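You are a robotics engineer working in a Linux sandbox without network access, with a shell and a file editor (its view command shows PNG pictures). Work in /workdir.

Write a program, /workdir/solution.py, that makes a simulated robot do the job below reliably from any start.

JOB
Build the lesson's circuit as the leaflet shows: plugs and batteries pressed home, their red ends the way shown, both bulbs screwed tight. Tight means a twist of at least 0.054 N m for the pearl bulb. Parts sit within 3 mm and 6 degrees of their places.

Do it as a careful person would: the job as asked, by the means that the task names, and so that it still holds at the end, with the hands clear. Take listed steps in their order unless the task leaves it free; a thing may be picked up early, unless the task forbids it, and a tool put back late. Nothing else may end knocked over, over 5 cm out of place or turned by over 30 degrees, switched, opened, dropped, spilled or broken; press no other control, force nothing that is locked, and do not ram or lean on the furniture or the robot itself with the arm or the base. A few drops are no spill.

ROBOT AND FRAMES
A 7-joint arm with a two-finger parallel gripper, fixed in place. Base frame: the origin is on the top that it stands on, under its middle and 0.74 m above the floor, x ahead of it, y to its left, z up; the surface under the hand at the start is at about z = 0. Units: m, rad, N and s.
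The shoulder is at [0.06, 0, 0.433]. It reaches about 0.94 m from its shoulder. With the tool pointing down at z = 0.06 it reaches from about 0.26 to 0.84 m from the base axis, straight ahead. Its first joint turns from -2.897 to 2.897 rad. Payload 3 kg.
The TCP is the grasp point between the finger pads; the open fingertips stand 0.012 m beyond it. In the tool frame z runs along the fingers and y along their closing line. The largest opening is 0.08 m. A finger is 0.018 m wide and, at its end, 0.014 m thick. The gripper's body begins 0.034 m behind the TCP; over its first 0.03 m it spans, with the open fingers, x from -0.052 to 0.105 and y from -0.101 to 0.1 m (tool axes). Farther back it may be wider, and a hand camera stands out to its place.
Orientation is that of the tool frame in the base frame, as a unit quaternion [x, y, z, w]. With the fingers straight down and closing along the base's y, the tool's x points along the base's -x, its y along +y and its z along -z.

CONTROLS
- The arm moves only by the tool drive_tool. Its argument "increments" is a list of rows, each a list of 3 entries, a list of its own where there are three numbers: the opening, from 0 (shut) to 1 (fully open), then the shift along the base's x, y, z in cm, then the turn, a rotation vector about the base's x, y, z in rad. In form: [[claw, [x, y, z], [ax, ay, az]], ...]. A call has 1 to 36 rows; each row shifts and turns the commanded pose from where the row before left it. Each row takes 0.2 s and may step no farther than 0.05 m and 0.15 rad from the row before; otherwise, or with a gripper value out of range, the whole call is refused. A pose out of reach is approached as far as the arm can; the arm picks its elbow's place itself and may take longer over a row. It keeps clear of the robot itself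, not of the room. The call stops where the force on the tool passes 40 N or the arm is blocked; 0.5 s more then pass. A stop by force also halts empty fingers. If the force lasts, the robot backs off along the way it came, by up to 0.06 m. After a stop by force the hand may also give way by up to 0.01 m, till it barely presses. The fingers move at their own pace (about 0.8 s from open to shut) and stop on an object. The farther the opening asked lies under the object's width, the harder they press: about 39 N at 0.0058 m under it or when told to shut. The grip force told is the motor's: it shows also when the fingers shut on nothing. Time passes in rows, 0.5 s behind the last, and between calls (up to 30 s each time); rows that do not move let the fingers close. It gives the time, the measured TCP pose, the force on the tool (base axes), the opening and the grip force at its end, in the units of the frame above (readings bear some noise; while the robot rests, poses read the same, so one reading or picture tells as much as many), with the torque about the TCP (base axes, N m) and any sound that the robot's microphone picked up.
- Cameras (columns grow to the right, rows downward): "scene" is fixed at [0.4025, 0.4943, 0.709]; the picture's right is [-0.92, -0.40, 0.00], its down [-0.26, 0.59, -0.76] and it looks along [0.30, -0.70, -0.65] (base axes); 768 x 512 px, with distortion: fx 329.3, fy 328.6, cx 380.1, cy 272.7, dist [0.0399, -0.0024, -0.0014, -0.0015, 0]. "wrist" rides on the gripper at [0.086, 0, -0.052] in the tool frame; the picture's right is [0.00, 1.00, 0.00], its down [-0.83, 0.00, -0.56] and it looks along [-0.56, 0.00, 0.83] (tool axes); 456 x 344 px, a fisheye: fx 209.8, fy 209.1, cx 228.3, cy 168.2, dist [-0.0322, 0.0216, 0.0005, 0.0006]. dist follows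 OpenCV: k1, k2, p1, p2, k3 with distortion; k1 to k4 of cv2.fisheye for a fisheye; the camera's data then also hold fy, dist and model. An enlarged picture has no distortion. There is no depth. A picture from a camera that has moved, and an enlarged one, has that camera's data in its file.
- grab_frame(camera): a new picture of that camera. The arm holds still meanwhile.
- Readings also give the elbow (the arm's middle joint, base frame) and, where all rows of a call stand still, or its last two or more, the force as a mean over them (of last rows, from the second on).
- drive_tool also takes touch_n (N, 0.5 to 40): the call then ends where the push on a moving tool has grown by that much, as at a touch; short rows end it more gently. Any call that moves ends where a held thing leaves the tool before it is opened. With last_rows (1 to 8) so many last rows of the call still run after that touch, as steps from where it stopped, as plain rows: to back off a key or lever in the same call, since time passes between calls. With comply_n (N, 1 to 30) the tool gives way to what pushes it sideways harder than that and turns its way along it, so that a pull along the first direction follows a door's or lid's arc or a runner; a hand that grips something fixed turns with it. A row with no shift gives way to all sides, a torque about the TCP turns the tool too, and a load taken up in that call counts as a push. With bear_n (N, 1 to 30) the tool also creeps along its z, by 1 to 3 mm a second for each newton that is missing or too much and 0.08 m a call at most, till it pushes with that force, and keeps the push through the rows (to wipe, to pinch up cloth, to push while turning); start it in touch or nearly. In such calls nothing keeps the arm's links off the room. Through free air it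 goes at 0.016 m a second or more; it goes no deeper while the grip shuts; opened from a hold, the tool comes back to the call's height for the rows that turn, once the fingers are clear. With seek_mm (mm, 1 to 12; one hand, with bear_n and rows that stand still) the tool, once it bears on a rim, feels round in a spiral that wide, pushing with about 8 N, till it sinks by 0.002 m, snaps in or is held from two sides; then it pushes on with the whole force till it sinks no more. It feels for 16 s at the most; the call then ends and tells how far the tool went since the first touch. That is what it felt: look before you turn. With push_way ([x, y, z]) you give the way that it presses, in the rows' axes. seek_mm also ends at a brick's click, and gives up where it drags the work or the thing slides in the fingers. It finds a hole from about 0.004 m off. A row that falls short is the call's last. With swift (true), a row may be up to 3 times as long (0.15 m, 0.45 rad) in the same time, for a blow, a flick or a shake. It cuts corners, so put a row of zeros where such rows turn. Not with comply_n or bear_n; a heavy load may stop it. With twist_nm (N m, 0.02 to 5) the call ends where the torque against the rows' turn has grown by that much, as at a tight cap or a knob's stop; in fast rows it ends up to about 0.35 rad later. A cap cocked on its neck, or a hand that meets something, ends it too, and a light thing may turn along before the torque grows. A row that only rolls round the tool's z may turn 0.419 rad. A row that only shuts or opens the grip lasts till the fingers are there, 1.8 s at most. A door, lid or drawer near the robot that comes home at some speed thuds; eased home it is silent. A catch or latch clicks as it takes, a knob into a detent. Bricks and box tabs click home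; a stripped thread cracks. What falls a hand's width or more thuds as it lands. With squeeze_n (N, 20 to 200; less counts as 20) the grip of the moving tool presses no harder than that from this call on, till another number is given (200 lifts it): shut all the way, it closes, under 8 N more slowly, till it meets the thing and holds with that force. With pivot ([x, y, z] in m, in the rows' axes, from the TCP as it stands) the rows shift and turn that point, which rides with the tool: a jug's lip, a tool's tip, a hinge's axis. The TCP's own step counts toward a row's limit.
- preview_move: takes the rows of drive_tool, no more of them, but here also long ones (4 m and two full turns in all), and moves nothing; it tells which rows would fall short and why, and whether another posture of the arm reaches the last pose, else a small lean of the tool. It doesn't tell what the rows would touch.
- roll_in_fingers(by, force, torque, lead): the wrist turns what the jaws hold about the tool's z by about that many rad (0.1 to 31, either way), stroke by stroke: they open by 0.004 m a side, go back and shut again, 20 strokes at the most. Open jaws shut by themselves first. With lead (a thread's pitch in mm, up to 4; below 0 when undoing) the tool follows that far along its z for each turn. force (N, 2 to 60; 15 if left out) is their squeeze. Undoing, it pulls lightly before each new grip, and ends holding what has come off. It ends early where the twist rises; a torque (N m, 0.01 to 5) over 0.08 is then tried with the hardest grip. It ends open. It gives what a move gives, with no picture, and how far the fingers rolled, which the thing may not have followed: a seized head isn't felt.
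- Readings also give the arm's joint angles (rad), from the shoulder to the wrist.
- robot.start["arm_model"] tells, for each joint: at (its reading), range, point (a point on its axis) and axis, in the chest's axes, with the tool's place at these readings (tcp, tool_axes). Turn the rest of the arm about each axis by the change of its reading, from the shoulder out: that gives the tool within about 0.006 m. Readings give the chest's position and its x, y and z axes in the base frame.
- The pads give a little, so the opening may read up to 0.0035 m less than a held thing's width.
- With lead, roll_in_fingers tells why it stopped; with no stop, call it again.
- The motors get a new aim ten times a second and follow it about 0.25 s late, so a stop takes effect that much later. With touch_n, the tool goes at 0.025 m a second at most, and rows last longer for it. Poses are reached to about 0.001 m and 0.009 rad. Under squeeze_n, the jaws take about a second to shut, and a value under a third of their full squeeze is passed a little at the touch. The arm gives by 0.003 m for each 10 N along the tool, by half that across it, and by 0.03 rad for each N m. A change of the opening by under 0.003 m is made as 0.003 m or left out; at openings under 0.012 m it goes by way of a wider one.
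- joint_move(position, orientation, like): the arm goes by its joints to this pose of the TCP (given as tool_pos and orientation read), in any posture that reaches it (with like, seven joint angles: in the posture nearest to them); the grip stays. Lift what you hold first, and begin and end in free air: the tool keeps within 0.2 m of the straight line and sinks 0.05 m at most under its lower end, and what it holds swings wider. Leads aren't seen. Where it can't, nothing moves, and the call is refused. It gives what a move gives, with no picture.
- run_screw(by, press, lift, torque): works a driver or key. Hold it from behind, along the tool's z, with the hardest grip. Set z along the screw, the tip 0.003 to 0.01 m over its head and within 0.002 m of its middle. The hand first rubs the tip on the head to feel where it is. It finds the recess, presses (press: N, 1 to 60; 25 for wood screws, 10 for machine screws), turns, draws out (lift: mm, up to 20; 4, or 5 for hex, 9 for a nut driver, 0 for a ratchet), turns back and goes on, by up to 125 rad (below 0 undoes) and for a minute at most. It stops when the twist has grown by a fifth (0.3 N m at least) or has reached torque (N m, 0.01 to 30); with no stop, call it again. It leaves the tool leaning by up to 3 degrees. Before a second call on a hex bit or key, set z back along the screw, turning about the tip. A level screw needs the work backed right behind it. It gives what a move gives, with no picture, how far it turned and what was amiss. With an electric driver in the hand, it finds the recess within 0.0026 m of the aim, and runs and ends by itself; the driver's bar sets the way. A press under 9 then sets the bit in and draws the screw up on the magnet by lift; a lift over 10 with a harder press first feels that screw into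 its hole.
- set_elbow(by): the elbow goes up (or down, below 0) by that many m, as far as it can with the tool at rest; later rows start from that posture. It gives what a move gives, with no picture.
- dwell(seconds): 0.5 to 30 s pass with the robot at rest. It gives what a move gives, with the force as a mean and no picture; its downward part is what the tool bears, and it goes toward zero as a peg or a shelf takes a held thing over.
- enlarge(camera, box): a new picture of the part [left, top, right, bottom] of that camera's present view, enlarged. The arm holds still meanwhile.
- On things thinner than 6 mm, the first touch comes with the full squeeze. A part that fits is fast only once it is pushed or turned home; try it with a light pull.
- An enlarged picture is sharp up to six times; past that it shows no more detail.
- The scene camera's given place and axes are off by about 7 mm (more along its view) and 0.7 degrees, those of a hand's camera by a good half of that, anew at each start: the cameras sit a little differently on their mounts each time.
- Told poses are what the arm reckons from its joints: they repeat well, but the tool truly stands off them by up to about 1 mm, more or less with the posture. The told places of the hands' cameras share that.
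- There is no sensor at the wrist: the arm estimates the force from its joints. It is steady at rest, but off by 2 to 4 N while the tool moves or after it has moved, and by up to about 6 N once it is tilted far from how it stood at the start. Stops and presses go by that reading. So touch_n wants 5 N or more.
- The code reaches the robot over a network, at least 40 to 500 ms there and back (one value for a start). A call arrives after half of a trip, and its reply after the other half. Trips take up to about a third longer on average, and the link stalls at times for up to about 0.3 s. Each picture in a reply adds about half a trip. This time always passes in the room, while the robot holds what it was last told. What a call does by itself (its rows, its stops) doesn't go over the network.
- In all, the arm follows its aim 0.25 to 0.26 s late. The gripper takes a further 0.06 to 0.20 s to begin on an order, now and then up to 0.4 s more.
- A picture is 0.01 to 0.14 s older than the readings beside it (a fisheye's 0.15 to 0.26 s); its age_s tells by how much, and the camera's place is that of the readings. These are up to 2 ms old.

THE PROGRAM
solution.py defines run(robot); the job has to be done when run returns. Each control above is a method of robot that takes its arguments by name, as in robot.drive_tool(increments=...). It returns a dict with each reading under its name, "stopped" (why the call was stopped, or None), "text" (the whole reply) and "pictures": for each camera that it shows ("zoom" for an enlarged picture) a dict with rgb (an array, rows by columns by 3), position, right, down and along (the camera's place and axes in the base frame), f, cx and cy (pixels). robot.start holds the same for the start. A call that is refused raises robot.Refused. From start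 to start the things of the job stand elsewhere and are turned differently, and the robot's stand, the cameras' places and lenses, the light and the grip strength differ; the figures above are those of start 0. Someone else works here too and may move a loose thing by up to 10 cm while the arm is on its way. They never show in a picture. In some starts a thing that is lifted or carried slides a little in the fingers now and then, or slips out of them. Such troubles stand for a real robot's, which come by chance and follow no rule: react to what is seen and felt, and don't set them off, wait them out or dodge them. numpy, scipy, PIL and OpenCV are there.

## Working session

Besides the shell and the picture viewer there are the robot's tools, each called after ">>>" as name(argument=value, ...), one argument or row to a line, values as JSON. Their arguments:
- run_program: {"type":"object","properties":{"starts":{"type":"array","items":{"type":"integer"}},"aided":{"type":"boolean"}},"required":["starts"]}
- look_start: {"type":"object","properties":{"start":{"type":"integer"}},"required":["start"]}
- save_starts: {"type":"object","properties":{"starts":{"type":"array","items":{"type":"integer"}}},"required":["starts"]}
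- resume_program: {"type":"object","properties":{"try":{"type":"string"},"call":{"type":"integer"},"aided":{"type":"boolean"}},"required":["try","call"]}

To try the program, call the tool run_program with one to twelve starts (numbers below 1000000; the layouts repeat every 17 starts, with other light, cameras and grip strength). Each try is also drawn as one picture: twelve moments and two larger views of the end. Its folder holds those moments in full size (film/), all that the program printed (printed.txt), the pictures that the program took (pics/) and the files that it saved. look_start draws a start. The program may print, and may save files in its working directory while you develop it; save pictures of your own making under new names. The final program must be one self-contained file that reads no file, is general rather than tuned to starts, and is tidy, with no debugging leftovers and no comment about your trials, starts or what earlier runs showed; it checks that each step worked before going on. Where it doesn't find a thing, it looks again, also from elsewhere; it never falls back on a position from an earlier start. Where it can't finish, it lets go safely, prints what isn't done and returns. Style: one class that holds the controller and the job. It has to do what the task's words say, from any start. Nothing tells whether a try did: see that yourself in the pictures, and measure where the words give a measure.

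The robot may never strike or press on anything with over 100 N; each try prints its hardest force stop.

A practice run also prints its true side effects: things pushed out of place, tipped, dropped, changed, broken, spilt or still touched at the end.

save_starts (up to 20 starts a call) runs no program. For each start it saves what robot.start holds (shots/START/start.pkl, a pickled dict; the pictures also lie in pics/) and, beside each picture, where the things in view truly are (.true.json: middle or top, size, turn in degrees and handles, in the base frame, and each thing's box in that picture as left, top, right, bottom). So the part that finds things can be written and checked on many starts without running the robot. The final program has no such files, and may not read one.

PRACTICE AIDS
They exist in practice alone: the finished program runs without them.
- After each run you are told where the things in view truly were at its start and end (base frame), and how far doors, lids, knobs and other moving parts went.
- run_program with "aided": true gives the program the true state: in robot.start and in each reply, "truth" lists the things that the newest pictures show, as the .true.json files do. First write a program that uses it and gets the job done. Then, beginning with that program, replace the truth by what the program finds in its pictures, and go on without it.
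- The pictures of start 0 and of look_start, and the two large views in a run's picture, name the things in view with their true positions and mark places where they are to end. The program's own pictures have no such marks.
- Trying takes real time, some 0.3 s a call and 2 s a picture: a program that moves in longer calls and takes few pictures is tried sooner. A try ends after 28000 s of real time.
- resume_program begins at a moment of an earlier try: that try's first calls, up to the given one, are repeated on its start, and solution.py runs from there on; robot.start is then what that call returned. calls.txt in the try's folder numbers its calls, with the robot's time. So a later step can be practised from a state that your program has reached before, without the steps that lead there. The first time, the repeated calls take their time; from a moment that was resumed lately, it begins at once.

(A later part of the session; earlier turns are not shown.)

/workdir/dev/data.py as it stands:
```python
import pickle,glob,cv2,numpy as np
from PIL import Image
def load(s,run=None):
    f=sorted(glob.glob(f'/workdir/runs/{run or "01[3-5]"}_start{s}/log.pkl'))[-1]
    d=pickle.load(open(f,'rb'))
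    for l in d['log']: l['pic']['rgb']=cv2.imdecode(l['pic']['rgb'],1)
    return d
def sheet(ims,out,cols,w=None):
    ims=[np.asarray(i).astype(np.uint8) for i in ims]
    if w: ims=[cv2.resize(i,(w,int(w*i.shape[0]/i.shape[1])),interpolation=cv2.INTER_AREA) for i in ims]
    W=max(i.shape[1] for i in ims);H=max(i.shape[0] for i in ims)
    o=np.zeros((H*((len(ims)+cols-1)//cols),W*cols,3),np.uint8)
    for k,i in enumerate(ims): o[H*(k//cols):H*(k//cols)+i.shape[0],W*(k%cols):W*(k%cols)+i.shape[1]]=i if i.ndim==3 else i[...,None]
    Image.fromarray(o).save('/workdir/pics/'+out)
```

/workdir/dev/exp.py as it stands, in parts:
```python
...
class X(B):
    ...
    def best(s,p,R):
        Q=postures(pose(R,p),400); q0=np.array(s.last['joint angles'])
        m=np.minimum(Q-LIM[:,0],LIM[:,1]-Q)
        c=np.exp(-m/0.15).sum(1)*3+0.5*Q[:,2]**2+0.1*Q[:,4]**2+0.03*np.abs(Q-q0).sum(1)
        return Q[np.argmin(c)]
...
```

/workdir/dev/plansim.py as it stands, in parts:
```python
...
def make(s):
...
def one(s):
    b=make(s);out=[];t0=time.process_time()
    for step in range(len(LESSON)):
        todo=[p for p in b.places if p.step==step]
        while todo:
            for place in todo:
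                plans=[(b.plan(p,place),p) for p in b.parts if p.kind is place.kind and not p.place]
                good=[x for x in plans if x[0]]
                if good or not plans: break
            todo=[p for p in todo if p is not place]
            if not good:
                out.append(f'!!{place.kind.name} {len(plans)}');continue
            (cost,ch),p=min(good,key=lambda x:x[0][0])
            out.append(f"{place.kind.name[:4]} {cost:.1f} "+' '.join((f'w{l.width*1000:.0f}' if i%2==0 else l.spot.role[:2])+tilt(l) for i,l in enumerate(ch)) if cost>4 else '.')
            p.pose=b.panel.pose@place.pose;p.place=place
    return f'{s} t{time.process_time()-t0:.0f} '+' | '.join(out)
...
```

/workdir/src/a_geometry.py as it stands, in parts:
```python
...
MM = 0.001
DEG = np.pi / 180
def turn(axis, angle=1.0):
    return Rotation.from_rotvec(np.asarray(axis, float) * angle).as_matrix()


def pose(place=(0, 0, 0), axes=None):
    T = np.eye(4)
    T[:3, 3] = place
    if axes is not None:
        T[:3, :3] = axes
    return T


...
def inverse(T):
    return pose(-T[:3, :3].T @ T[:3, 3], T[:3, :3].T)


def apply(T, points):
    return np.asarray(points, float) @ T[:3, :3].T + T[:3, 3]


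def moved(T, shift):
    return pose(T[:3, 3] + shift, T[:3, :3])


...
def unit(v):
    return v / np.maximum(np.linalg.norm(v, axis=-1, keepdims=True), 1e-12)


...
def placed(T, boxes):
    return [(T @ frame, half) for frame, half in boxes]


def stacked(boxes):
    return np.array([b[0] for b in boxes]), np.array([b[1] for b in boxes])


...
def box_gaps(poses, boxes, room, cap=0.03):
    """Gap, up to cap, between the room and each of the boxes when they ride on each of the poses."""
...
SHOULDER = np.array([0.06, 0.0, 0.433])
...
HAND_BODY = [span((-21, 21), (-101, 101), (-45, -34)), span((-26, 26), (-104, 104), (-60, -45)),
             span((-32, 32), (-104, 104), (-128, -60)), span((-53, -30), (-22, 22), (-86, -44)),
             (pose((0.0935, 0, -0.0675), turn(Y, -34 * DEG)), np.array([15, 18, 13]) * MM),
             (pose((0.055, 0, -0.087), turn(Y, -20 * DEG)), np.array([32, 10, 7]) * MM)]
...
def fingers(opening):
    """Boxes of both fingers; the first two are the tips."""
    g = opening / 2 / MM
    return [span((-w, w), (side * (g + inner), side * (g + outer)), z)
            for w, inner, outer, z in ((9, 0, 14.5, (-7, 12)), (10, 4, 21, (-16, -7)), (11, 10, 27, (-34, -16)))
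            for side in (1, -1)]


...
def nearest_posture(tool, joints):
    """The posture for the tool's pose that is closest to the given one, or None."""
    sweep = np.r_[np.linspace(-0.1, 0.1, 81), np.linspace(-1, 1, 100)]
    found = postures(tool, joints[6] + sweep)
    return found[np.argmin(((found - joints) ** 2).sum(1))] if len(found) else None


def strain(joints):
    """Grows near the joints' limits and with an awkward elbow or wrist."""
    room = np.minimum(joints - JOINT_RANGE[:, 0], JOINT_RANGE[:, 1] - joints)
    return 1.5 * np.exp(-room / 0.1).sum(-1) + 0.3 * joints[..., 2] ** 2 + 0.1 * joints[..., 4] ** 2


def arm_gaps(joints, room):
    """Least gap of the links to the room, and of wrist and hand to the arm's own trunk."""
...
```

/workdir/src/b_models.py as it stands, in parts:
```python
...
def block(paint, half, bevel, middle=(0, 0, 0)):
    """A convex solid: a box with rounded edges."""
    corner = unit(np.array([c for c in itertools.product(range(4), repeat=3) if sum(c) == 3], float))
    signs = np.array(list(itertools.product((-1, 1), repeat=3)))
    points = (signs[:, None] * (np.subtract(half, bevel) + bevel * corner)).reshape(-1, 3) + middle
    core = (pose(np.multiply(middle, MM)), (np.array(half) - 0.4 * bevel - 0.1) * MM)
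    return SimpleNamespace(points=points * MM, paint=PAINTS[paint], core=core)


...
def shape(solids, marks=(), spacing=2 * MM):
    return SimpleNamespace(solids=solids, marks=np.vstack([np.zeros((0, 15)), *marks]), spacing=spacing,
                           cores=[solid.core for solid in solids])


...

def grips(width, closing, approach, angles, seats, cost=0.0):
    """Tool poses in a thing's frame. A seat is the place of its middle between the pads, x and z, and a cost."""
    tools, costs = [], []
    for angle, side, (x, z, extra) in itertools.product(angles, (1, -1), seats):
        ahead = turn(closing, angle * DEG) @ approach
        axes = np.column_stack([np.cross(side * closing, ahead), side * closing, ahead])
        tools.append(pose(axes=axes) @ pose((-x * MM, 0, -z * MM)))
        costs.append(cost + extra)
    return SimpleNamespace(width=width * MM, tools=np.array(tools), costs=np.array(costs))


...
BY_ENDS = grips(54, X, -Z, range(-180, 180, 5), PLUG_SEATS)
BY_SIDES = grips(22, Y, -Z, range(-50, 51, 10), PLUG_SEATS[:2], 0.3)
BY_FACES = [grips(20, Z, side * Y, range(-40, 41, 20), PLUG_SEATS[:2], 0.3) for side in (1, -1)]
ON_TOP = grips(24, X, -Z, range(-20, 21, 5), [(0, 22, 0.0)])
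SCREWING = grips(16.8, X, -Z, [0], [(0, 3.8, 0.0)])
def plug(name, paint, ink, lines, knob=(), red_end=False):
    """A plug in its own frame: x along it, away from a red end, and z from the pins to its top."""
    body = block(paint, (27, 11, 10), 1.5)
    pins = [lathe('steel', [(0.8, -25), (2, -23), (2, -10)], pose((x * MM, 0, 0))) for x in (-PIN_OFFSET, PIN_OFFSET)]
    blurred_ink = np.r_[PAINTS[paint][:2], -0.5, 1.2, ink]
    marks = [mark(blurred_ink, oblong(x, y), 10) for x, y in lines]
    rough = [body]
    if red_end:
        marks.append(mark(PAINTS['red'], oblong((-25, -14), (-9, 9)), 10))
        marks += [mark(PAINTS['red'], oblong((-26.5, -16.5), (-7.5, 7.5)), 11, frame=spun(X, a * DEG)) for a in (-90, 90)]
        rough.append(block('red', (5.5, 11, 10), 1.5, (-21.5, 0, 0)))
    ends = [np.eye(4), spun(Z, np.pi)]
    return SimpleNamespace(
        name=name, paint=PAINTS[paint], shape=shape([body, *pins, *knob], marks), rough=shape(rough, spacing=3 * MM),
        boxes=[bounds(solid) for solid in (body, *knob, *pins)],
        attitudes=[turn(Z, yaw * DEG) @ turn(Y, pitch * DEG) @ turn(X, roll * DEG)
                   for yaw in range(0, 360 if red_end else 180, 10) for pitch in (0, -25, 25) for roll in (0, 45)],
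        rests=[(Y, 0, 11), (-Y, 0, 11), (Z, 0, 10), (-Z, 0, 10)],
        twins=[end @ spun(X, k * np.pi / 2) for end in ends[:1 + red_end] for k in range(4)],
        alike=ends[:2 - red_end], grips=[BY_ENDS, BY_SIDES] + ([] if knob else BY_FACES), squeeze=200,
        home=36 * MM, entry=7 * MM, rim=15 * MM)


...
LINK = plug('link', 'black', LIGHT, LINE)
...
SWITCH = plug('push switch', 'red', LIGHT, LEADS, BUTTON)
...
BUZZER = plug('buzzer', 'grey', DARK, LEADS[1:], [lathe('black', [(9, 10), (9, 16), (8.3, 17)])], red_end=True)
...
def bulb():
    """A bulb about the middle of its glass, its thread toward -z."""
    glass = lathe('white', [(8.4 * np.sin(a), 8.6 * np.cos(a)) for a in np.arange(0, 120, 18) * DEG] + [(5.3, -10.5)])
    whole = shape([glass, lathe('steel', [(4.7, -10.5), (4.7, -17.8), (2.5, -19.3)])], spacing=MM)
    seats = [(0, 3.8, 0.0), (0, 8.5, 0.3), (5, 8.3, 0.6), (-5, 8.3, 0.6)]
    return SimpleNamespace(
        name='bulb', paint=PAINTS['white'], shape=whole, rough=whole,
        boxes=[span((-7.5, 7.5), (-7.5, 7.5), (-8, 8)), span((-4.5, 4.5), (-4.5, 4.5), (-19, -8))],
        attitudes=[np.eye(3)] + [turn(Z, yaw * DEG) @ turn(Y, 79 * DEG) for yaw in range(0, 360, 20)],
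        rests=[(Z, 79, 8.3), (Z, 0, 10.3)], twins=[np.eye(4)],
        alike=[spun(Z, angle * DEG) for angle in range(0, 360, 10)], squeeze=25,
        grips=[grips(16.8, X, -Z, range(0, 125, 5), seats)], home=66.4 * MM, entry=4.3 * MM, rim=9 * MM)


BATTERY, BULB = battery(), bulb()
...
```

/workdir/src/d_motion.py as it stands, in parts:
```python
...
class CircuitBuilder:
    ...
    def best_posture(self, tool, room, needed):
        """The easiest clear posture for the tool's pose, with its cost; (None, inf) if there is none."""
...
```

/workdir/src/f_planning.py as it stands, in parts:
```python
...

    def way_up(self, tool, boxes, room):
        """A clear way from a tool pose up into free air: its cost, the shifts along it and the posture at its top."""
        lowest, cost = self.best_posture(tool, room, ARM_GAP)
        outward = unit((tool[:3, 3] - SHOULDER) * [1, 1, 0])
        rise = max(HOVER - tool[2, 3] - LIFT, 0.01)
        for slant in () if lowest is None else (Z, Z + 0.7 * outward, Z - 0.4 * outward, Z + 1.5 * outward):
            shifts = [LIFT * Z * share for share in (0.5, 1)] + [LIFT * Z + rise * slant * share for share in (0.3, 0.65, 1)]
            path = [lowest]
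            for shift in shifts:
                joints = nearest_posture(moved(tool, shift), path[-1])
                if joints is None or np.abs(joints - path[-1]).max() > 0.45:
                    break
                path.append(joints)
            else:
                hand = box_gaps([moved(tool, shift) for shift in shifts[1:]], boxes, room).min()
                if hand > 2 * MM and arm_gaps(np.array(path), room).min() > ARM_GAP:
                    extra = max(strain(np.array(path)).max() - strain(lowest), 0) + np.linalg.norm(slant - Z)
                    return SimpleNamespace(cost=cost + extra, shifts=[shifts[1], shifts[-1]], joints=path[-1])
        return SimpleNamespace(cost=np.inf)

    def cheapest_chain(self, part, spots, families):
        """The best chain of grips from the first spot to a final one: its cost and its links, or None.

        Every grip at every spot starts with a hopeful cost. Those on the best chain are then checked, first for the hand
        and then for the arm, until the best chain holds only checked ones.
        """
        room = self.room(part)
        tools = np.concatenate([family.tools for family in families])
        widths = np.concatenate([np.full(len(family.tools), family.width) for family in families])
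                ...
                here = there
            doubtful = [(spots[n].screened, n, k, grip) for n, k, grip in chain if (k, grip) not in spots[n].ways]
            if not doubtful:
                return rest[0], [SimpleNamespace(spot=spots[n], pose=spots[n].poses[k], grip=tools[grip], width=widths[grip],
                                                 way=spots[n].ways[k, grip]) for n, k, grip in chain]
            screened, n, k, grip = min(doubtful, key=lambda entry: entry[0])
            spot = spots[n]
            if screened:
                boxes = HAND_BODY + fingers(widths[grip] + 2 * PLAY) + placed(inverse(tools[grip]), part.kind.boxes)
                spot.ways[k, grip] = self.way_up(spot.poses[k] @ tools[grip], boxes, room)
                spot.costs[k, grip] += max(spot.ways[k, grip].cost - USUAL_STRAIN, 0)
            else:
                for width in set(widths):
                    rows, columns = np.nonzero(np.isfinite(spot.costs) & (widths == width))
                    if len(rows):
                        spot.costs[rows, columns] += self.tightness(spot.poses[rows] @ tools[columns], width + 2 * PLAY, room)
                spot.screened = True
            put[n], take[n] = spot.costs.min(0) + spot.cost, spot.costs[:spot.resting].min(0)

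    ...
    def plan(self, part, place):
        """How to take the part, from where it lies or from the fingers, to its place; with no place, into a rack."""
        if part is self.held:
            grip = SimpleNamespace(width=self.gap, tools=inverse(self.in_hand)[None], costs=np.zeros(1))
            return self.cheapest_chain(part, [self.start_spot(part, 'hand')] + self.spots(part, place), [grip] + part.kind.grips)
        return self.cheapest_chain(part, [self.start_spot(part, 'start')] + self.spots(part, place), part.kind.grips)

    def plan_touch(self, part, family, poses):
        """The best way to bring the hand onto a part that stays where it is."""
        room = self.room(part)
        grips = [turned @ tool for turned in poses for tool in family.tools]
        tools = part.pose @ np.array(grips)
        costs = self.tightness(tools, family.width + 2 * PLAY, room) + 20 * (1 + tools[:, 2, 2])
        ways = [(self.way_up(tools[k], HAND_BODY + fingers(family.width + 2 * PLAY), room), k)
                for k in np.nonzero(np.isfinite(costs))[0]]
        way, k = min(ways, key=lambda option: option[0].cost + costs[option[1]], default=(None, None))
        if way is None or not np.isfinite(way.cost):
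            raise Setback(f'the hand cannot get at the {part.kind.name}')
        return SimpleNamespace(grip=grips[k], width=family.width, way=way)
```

View /workdir/pics/a.png

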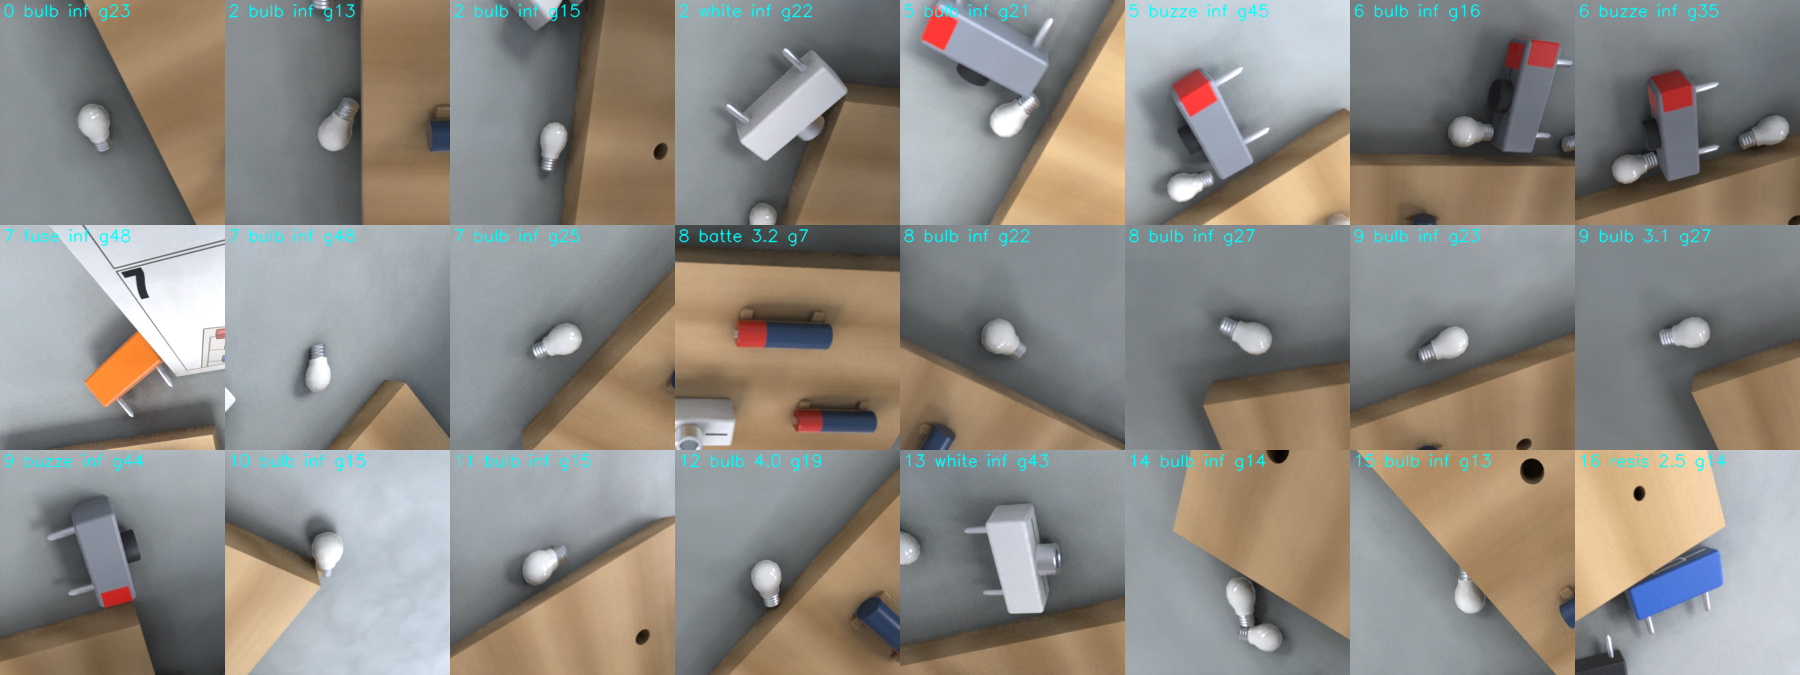

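```bash
cd /workdir && python - <<'E'
s=open('src/b_models.py').read()
s=s.replace('''def grips(width, closing, approach, angles, seats, cost=0.0):
    """Tool poses in a thing's frame. A seat is the place of its middle between the pads, x and z, and a cost."""''','''def grips(width, closing, approach, angles, seats, cost=0.0, middle=(0, 0, 0)):
    """Tool poses in a thing's frame. A seat is where the gripped middle sits between the pads, x and z, and a cost."""''')
s=s.replace("tools.append(pose(axes=axes) @ pose((-x * MM, 0, -z * MM)))","tools.append(pose(np.multiply(middle, MM), axes) @ pose((-x * MM, 0, -z * MM)))")
s=s.replace("ON_TOP =","""BY_CORNERS = [grips(20, Z, side * Y, (-30, -15, 0, 15, 30), [(0, 9, 0.0)], 2.0, (x, -7 * side, 0))
              for side in (1, -1) for x in (-20.5, 20.5)]
ON_TOP =""")
s=s.replace("grips=[BY_ENDS, BY_SIDES] + ([] if knob else BY_FACES)","grips=[BY_ENDS, BY_SIDES] + BY_CORNERS + ([] if knob else BY_FACES)")
s=s.replace('''    seats = [(0, 3.8, 0.0), (0, 8.5, 0.3), (5, 8.3, 0.6), (-5, 8.3, 0.6)]
''','''    families = [grips(16.8, X, -Z, range(0, 125, 5), [(0, 3.8, 0.0), (0, 8.5, 0.3), (5, 8.3, 0.6), (-5, 8.3, 0.6)])]
    down = turn(X, 79 * DEG) @ -Z
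    for slant in range(-45, 46, 15):
        closing = turn(down, slant * DEG) @ np.cross(down, X)
        ends = np.array([8.4 * closing, -17.8 * Z - 4.7 * np.sin(slant * DEG) * np.sign(closing[0] * slant) * X])
        ends[0] *= np.sign(closing[2])
        families.append(grips(abs((ends[0] - ends[1]) @ closing), closing, down, (-15, 0, 15), [(0, 7.5, 0.0)], 2.0, ends.mean(0)))
''')
s=s.replace("grips=[grips(16.8, X, -Z, range(0, 125, 5), seats)], home","grips=families, home")
open('src/b_models.py','w').write(s)
E
cd dev; python - <<'E'
from plansim import *
down=turn(X,79*DEG)@-Z
print(down,np.cross(down,X))
P=np.vstack([s.points for s in BULB.shape.solids])
for f in BULB.grips[1:]:
    T=f.tools[2];q=apply(inverse(T),P)*1000
    print(round(f.width*1000,1),q[q[:,1].argmin()],q[q[:,1].argmax()],'lowest',q[:,2].max().round(1))
for k in (SWITCH,BUZZER,LINK):
    own=stacked(k.boxes[1:])
    for f in k.grips: print(k.name,f.width,(box_gaps(f.tools,fingers(f.width+.002)+HAND_BODY,own).min(1)*1000).min().round(1),end='; ')
E
```

```text
[ 0.    0.98 -0.19] [ 0.   -0.19 -0.98]
18.4 [ 6.57 -9.16  6.9 ] [-2.04 14.91  7.77] lowest 14.2
22.4 [  4.88 -11.29   5.97] [-2.1  14.95  8.73] lowest 14.2
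25.0 [  2.97 -12.66   5.74] [-0.17 15.01  8.04] lowest 14.2
25.9 [  0.   -13.06   6.79] [-0.   14.89  7.03] lowest 14.2
25.0 [ -2.97 -12.66   5.74] [ 0.17 15.01  8.04] lowest 14.2
22.4 [ -4.88 -11.29   5.97] [ 2.1  14.95  8.73] lowest 14.2
18.4 [-6.57 -9.16  6.9 ] [ 2.04 14.91  7.77] lowest 14.2
push switch 0.054 7.0; push switch 0.022 4.0; push switch 0.02 -0.4; push switch 0.02 -0.4; push switch 0.02 -0.4; push switch 0.02 -0.4; buzzer 0.054 7.0; buzzer 0.022 3.0; buzzer 0.02 -0.4; buzzer 0.02 -0.4; buzzer 0.02 -0.4; buzzer 0.02 -0.4; link 0.054 7.0; link 0.022 10.0; link 0.02 -0.4; link 0.02 -0.4; link 0.02 -0.4; link 0.02 -0.4; link 0.02 1.7; link 0.02 1.7; 
```

```bash
cd /workdir && python - <<'E'
s=open('src/b_models.py').read()
a=s.index("    down = turn(X, 79");b=s.index("    return SimpleNamespace(\n        name='bulb'")
s=s[:a]+'''    down, points = turn(X, 79 * DEG) @ -Z, np.vstack([solid.points for solid in whole.solids]) / MM
    for slant in range(-45, 46, 15):
        closing = turn(down, slant * DEG) @ np.cross(down, X)
        ends = points[[np.argmin(points @ closing), np.argmax(points @ closing)]]
        families.append(grips(np.ptp(ends @ closing), closing, down, (-15, 0, 15), [(0, 7.5, 0.0)], 2.0, ends.mean(0)))
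'''+s[b:]
s=s.replace("(-30, -15, 0, 15, 30), [(0, 9, 0.0)], 2.0, (x, -7 * side, 0))","(-25, -12, 0, 12, 25), [(0, 9, 0.0)], 2.0, (x, -7.5 * side, 0))")
open('src/b_models.py','w').write(s)
E
cd dev; python - <<'E'
from plansim import *
P=np.vstack([s.points for s in BULB.shape.solids])
for f in BULB.grips[1:]:
    T=f.tools[2];q=apply(inverse(T),P)*1000
    print(round(f.width*1000,1),q[q[:,1].argmin()],q[q[:,1].argmax()],'lowest',q[:,2].max().round(1))
E
sed -i 's/if cost>4 else/if cost>11.9 or (place.kind is BULB and cost>4) else/' plansim.py
OMP_NUM_THREADS=1 timeout 570 python plansim.py 0 1 2 5 6 7 8 9 10 11 12 13 14 15 16 | sed 's/ | \.//g'
```

```text
24.1 [  4.31 -12.04   7.06] [-4.31 12.04  7.94] lowest 14.3
26.2 [  3.49 -13.12   6.12] [-3.49 13.12  8.88] lowest 14.3
27.7 [  1.57 -13.84   6.35] [-1.57 13.84  8.65] lowest 14.8
27.9 [  0.   -13.97   7.38] [-0.   13.97  7.62] lowest 14.7
27.7 [ -1.57 -13.84   6.35] [ 1.57 13.84  8.65] lowest 14.8
26.2 [ -3.49 -13.12   6.12] [ 3.49 13.12  8.88] lowest 14.3
24.1 [ -4.31 -12.04   7.06] [ 4.31 12.04  7.94] lowest 14.3
0 t21 . | link 11.9 w20^0 pav0 w54v44 en^44 | bulb 6.4 w17^38 env39 | bulb 12.9 w28^0 pa^0 w17^39 env39
1 t31 . | fuse 13.5 w54v0 pav0 w54^49 rav39 w22^0 hov0 | link 11.9 w20^0 pav0 w54v44 en^44 | bulb 8.2 w17v28 en^49 | bulb 10.9 w17^29 env50
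2 t19 . | whit 13.9 w20v25 pav24 w54v39 en^49 | link 11.9 w54^0 pav0 w54^49 rav40 w54^4 ho^4 | link 12.5 w20^20 pa^20 w54v44 en^45 | !!bulb 2 | !!bulb 2
5 t28 . | resi 12.1 w54v20 pav0 w54v44 en^45 | buzz 14.3 w20v0 pav0 w54^49 rav39 w54^5 ho^4 | bulb 4.0 w17v0 env0 | bulb 14.4 w26v2 pa^0 w17v39 en^39
6 t22 . | fuse 12.2 w20^0 pav0 w54^49 rav40 w22v0 ho^0 | buzz 14.0 w20^0 pav0 w54^49 rav40 w54v0 ho^0 | link 12.7 w20^19 pa^20 w54v44 en^44 | bulb 13.9 w28^7 pav0 w17^39 env39 | !!bulb 0
7 t30 . | !!fuse 1 | bulb 12.6 w28^0 pa^0 w17^39 env39 | bulb 13.3 w26^0 pav0 w17^39 env39
8 t35 . | !!buzzer 0 | link 12.7 w20v20 pav20 w54v44 en^44 | bulb 12.8 w28v0 pa^0 w17^39 env39 | bulb 13.0 w28v1 pa^0 w17^39 env39
9 t36 . | fuse 15.3 w54^0 pav0 w54v34 ra^55 w54^0 env0 | link 11.9 w54v0 pav0 w54^49 rav39 w54^4 ho^5 | buzz 14.7 w20^25 pa^24 w54^49 rav39 w54^0 ho^0 | link 14.0 w54v20 pa^50 w54v44 en^44 | bulb 12.8 w28v2 pa^0 w17v39 en^39 | bulb 13.5 w28^2 pav0 w17^39 env39
10 t23 . | fuse 12.9 w20^0 pav0 w54^49 rav39 w22v0 ho^0 | link 13.4 w54^0 pav0 w54^49 rav39 w54^0 ho^0 | link 14.6 w54^0 pav0 w54v39 en^49 | bulb 13.1 w28^0 pav0 w17^39 env39 | !!bulb 0
11 t28 . | bulb 10.0 w17v19 en^60 | bulb 14.4 w28^6 pav0 w17^39 env40
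12 t34 . | fuse 15.3 w20v0 pav0 w54v39 ra^50 w54^0 env0 | diod 13.8 w54^20 pa^0 w54^49 rav39 w54^0 ho^0 | !!link 1 | bulb 5.0 w17^0 env0 | bulb 15.1 w17v9 pav9 w17^39 env39
13 t31 . | fuse 14.9 w54v0 pav0 w54^49 rav39 w54v0 env0 | whit 12.2 w20^0 pav0 w54v39 en^50 | link 11.9 w20^0 pav0 w54v44 en^44 | bulb 9.1 w17v19 en^60 | bulb 11.2 w17^5 pa^4 w17^39 env39
14 t17 . | fuse 11.9 w54v0 pav0 w54^49 rav40 w22v0 ho^0 | link 12.1 w54v0 pav0 w54^49 rav39 w54^0 ho^0 | link 12.6 w20^20 pa^20 w54v44 en^44 | !!bulb 1 | !!bulb 1
15 t15 . | buzz 12.4 w54v14 pa^4 w54^49 rav39 w54^0 ho^0 | !!bulb 1 | !!bulb 1
16 t35 . | fuse 13.9 w20v0 pav0 w54^49 rav40 w22v0 ho^0 | link 12.7 w54v20 pav0 w54v44 en^44 | !!resistor 1 | bulb 4.5 w17^4 en^4 | bulb 6.7 w17^39 env39
```

```bash
cd /workdir/dev; cat > t13.py <<'E'
from plansim import *
import cv2
from data import sheet
ims=[]
def top(b,p,T=None,w=None):
    im=np.full((450,450,3),255,np.uint8);c=p.pose[:3,3]
    def poly(box,col):
        F,h=box;q=apply(F,np.array(list(itertools.product((-1,1),repeat=3)))*h)-c
        q=np.clip(225+q[:,:2]*[1,-1]*2200,-3000,3000).astype(np.int32);cv2.polylines(im,[cv2.convexHull(q)],True,col,1)
    for box in zip(*b.room(p)): poly(box,(0,0,0) if box[0][2,3]<.06 else (0,150,0))
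    for box in placed(p.pose,p.kind.boxes): poly(box,(255,0,0))
    if T is not None:
        for box in placed(T,fingers(w)): poly(box,(0,0,255))
    return im
for s,name in ((2,'bulb'),(7,'fuse'),(12,'link'),(14,'bulb'),(15,'bulb'),(16,'resistor')):
    b=make(s)
    for p in list(b.parts):
        if p.kind.name!=name: continue
        place=[x for x in b.places if x.kind is p.kind][0]
        allp=b.parts
        if name=='bulb': b.parts=[q for q in allp if q.kind in (BULB,BATTERY)]
        if b.plan(p,place) is None:
            room=b.room(p);best=(-1,)
            for fam in p.kind.grips:
                tools=np.array([p.pose@a@t for a in p.kind.alike for t in fam.tools]);tools=tools[tools[:,2,2]<-.5]
                if not len(tools): continue
                g=box_gaps(tools,fingers(fam.width+2*PLAY)+HAND_BODY,room);m=np.minimum(g[:,:2].min(1)-.0005,g[:,2:].min(1)-.002)
                if m.max()>best[0]: best=(m.max(),fam.width,g[m.argmax()],tools[m.argmax()],(m>0).sum())
            print(s,name,p.pose[:3,3],'r',np.hypot(*p.pose[:2,3]).round(3),'up',p.pose[2,:3],'best',round(best[0]*1000,1),best[1],best[2]*1000,best[4])
            ims.append(top(b,p,best[3],best[1]+2*PLAY))
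        b.parts=allp
sheet(ims,'a.png',4)
E
OMP_NUM_THREADS=1 python t13.py
```

```text
2 bulb [ 0.31 -0.15  0.01] r 0.348 up [-0.98 -0.    0.19] best -1.5 0.026238382236773994 [ 0.04 -1.    4.16  2.8  11.44 11.02 28.31 30.   30.   30.   30.   30.  ] 0
2 bulb [ 0.23 -0.16  0.01] r 0.277 up [-0.98  0.    0.19] best -0.8 0.027674123942711296 [ 0.44 -0.31  2.82 11.76 11.73 13.34 18.16 13.16  8.91 30.   30.   30.  ] 0
7 fuse [0.5  0.44 0.01] r 0.664 up [-0.  1. -0.] best 7.7 0.02 [13.26 10.36 30.    9.68 30.   18.28 14.39 22.2  30.   10.1  30.   30.  ] 3
12 link [0.45 0.49 0.01] r 0.665 up [-0.  1.  0.] best 10.9 0.02 [11.35 11.38 26.84 26.57 25.13 28.29 20.71 19.53 18.69 30.   29.55 30.  ] 2
14 bulb [ 0.02 -0.31  0.01] r 0.306 up [-0.98 -0.06  0.19] best -0.5 0.02407413654003655 [ 2.19  0.21 15.79  1.53 16.63  6.72 24.65 30.   30.   30.   30.   30.  ] 0
15 bulb [ 0.08 -0.37  0.01] r 0.379 up [-0.98 -0.07  0.19] best -3.4 0.026238382236773994 [-2.62  0.95 -1.43  1.88  7.22 11.21 21.93 28.64 30.   27.64 30.   30.  ] 0
16 resistor [0.21 0.7  0.01] r 0.731 up [-0. -1.  0.] best 0.5 0.054 [ 5.56  1.04 19.47  4.99 25.72  4.5  11.84 17.67 30.   20.17 30.   30.  ] 6
```

View /workdir/pics/a.png

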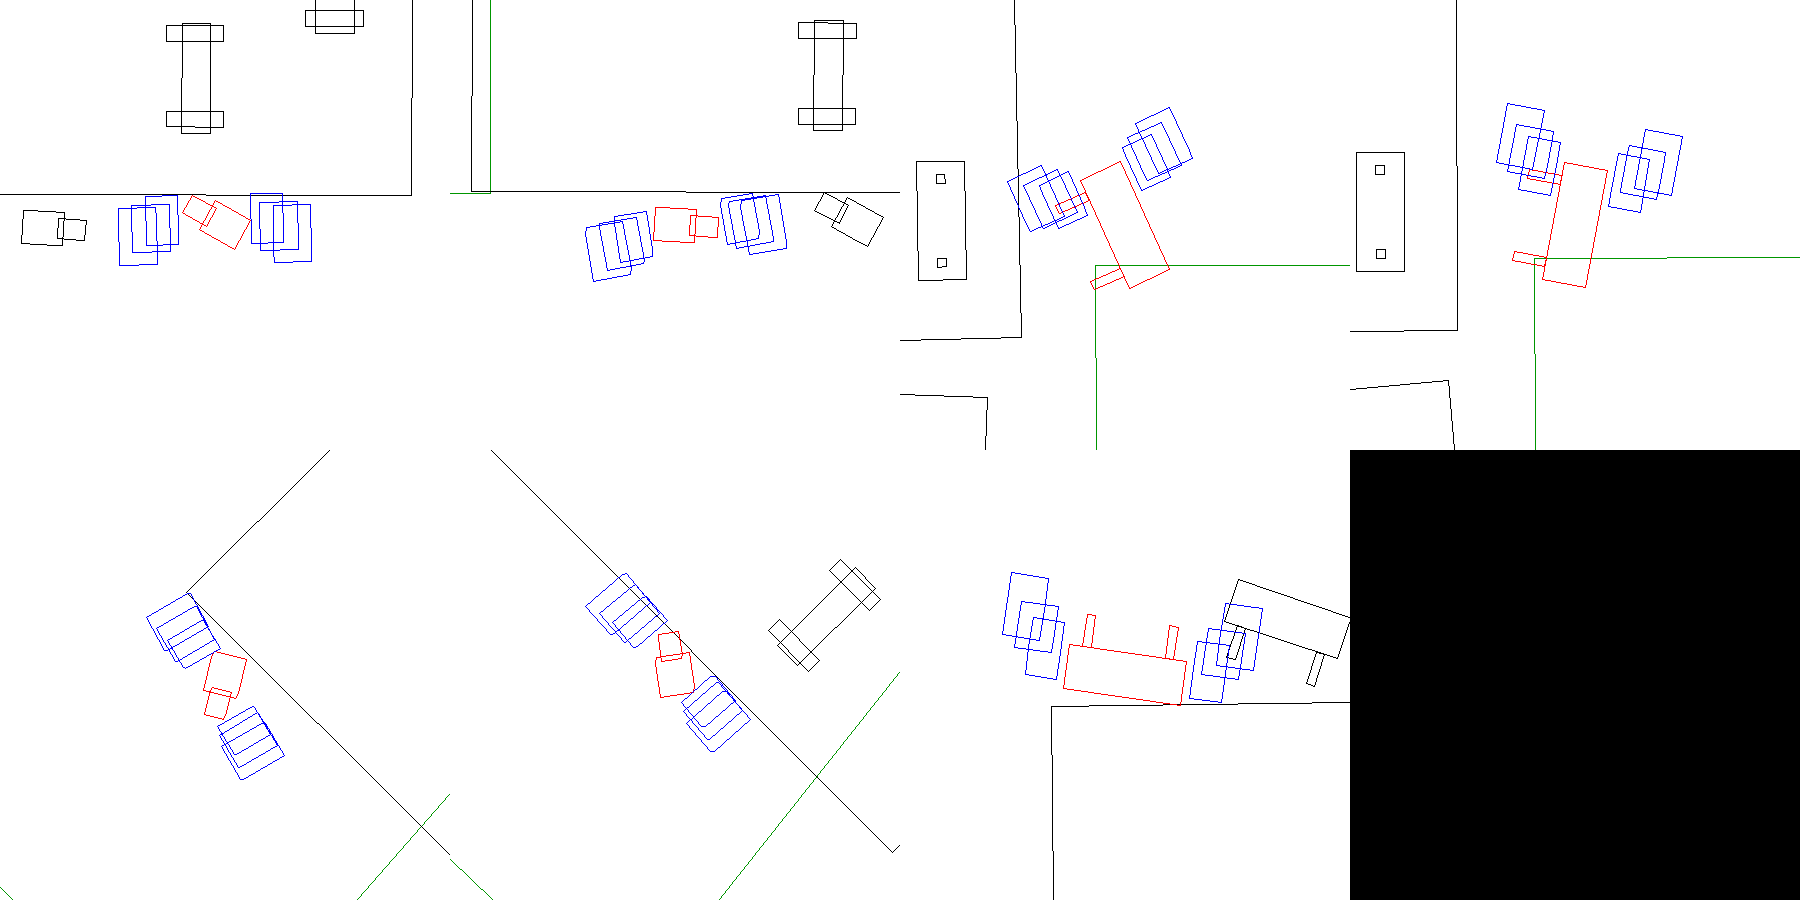

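```bash
cd /workdir && python - <<'E'
s=open('src/b_models.py').read()
s=s.replace("    for slant in range(-45, 46, 15):","    seats = [(0, 7.5, 0.0), (-2, 7.5, 0.5), (2, 7.5, 0.5), (-4, 7.5, 2.0), (4, 7.5, 2.0)]\n    for slant in range(-50, 51, 10):")
s=s.replace("grips(np.ptp(ends @ closing), closing, down, (-15, 0, 15), [(0, 7.5, 0.0)], 2.0, ends.mean(0))","grips(round(np.ptp(ends @ closing)), closing, down, (-12, 0, 12), seats, 2.0, ends.mean(0))")
s=s.replace("BY_SIDES =","OFF_CENTRE = grips(54, X, -Z, (-100, -90, -80, 80, 90, 100), [(x, 6, abs(x) / 4) for x in (-7, -4, 4, 7)])\nBY_SIDES =")
s=s.replace("grips=[BY_ENDS, BY_SIDES]","grips=[BY_ENDS, OFF_CENTRE, BY_SIDES]")
open('src/b_models.py','w').write(s)
s=open('src/f_planning.py').read()
s=s.replace('''                boxes = HAND_BODY + fingers(widths[grip] + 2 * PLAY) + placed(inverse(tools[grip]), part.kind.boxes)
                spot.ways[k, grip] = self.way_up(spot.poses[k] @ tools[grip], boxes, room)
''','''                load = placed(inverse(tools[grip]), part.kind.boxes)
                spot.ways[k, grip] = self.way_up(spot.poses[k] @ tools[grip], widths[grip], room, load, spot.role == 'start')
''')
s=s.replace("self.way_up(tools[k], HAND_BODY + fingers(family.width + 2 * PLAY), room)","self.way_up(tools[k], family.width, room)")
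a=s.index("    def way_up");b=s.index("    def cheapest_chain")
s=s[:a]+'''    def way_up(self, tool, width, room, load=(), may_slide=False):
        """A clear way between a tool pose and free air: its cost, the shifts down and up, and the posture at its top.

        A load that lies under an edge is slid out from there first.
        """
        def clear(shifts, boxes, needed):
            return box_gaps([moved(tool, shift) for shift in shifts], boxes, room).min() > needed

        def postures_along(shifts):
            path = [lowest]
            for shift in shifts:
                joints = nearest_posture(moved(tool, shift), path[-1])
                if joints is None or np.abs(joints - path[-1]).max() > 0.45:
                    return None
                path.append(joints)
            return np.array(path) if arm_gaps(np.array(path), room).min() > ARM_GAP else None

        lowest, cost = self.best_posture(tool, room, ARM_GAP)
        hand, outward = HAND_BODY + fingers(width + 2 * PLAY), unit((tool[:3, 3] - SHOULDER) * [1, 1, 0])
        rise = max(HOVER - tool[2, 3] - LIFT, 0.01)
        slides = [0 * Z] + [reach * turn(Z, k * np.pi / 6) @ X for reach in (0.02, 0.035) for k in range(12) if may_slide]
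        for slant in () if lowest is None else (Z, Z + 0.7 * outward, Z - 0.4 * outward, Z + 1.5 * outward):
            shifts = np.array([LIFT * Z / 2] + [LIFT * Z + rise * slant * share for share in (0, 0.3, 0.65, 1)])
            path = postures_along(shifts) if clear(shifts[1:], hand, 2 * MM) else None
            for slide in () if path is None else slides:
                level = [3 * MM * Z + slide * share for share in (0.3, 0.65, 1)]
                if load and not clear(shifts[1:] + slide, load, 2 * MM):
                    continue
                if slide.any() and not (clear([*level, *shifts + slide], hand + load, 0) or False):
                    continue
                cost += max(strain(path).max() - strain(lowest), 0) + np.linalg.norm(slant - Z) + 2 * slide.any()
                up = [level[0] * Z, level[-1]] if slide.any() else []
                return SimpleNamespace(cost=cost, joints=path[-1], down=shifts[[-1, 1]], up=[*up, *shifts[[1, -1]] + slide])
        return SimpleNamespace(cost=np.inf)

'''+s[b:]
s=s.replace("if slide.any() and not (clear([*level, *shifts + slide], hand + load, 0) or False):","if slide.any() and not (clear([*level, *shifts + slide], hand, MM) and clear([level[-1], shifts[0] + slide], load, 0)):")
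open('src/f_planning.py','w').write(s)
E
cd dev; OMP_NUM_THREADS=1 timeout 570 python plansim.py 2 7 12 14 15 16 | sed 's/ | \.//g'
```

```text
2 t59 . | whit 16.2 w20v25 pav24 w54v39 en^49 | link 11.9 w54^0 pav0 w54^49 rav40 w54^4 ho^4 | link 12.5 w20^20 pa^20 w54v44 en^45 | bulb 16.4 w28v11 pav3 w17v39 en^39 | bulb 17.0 w26v0 pav0 w17^39 env39
7 t48 . | fuse 15.6 w20v12 pav12 w54^49 rav39 w22^0 hov0 | link 12.1 w54^0 pav0 w54^49 rav39 w54^4 ho^4 | bulb 12.6 w27^0 pa^0 w17v39 en^39 | bulb 13.1 w25^0 pav0 w17^39 env39
12 t47 . | fuse 15.3 w20v0 pav0 w54v39 ra^50 w54^0 env0 | diod 13.8 w54^20 pa^0 w54^49 rav39 w54^0 ho^0 | link 15.6 w20^25 pa^24 w54v44 en^44 | bulb 5.0 w17^0 env0 | bulb 15.1 w17v9 pav9 w17^39 env39
14 t19 . | fuse 11.9 w54v0 pav0 w54^49 rav40 w22v0 ho^0 | link 12.1 w54v0 pav0 w54^49 rav39 w54^0 ho^0 | link 12.6 w20^20 pa^20 w54v44 en^44 | !!bulb 1 | !!bulb 1
15 t16 . | buzz 12.4 w54v14 pa^4 w54^49 rav39 w54^0 ho^0 | !!bulb 1 | !!bulb 1
16 t34 . | fuse 13.9 w20v0 pav0 w54^49 rav40 w22v0 ho^0 | resi 13.5 w54v10 pa^9 w54v39 en^50 | link 12.7 w54v20 pav0 w54v44 en^44 | bulb 4.5 w17^4 en^4 | bulb 6.7 w17^39 env39
```

```bash
cd /workdir/dev; sed -i "s/for s,name in .*/for s,name in ((14,'bulb'),(15,'bulb')):/" t13.py; OMP_NUM_THREADS=1 python t13.py
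```

```text
14 bulb [ 0.02 -0.31  0.01] r 0.306 up [-0.98 -0.06  0.19] best -0.3 0.023 [ 2.34  0.24 11.88  2.58 12.19  6.69 24.65 30.   30.   30.   30.   30.  ] 0
15 bulb [ 0.08 -0.37  0.01] r 0.379 up [-0.98 -0.07  0.19] best -0.8 0.025 [-0.29 -0.03  5.53  2.62 10.04 11.55 22.28 30.   30.   28.12 30.   30.  ] 0
```

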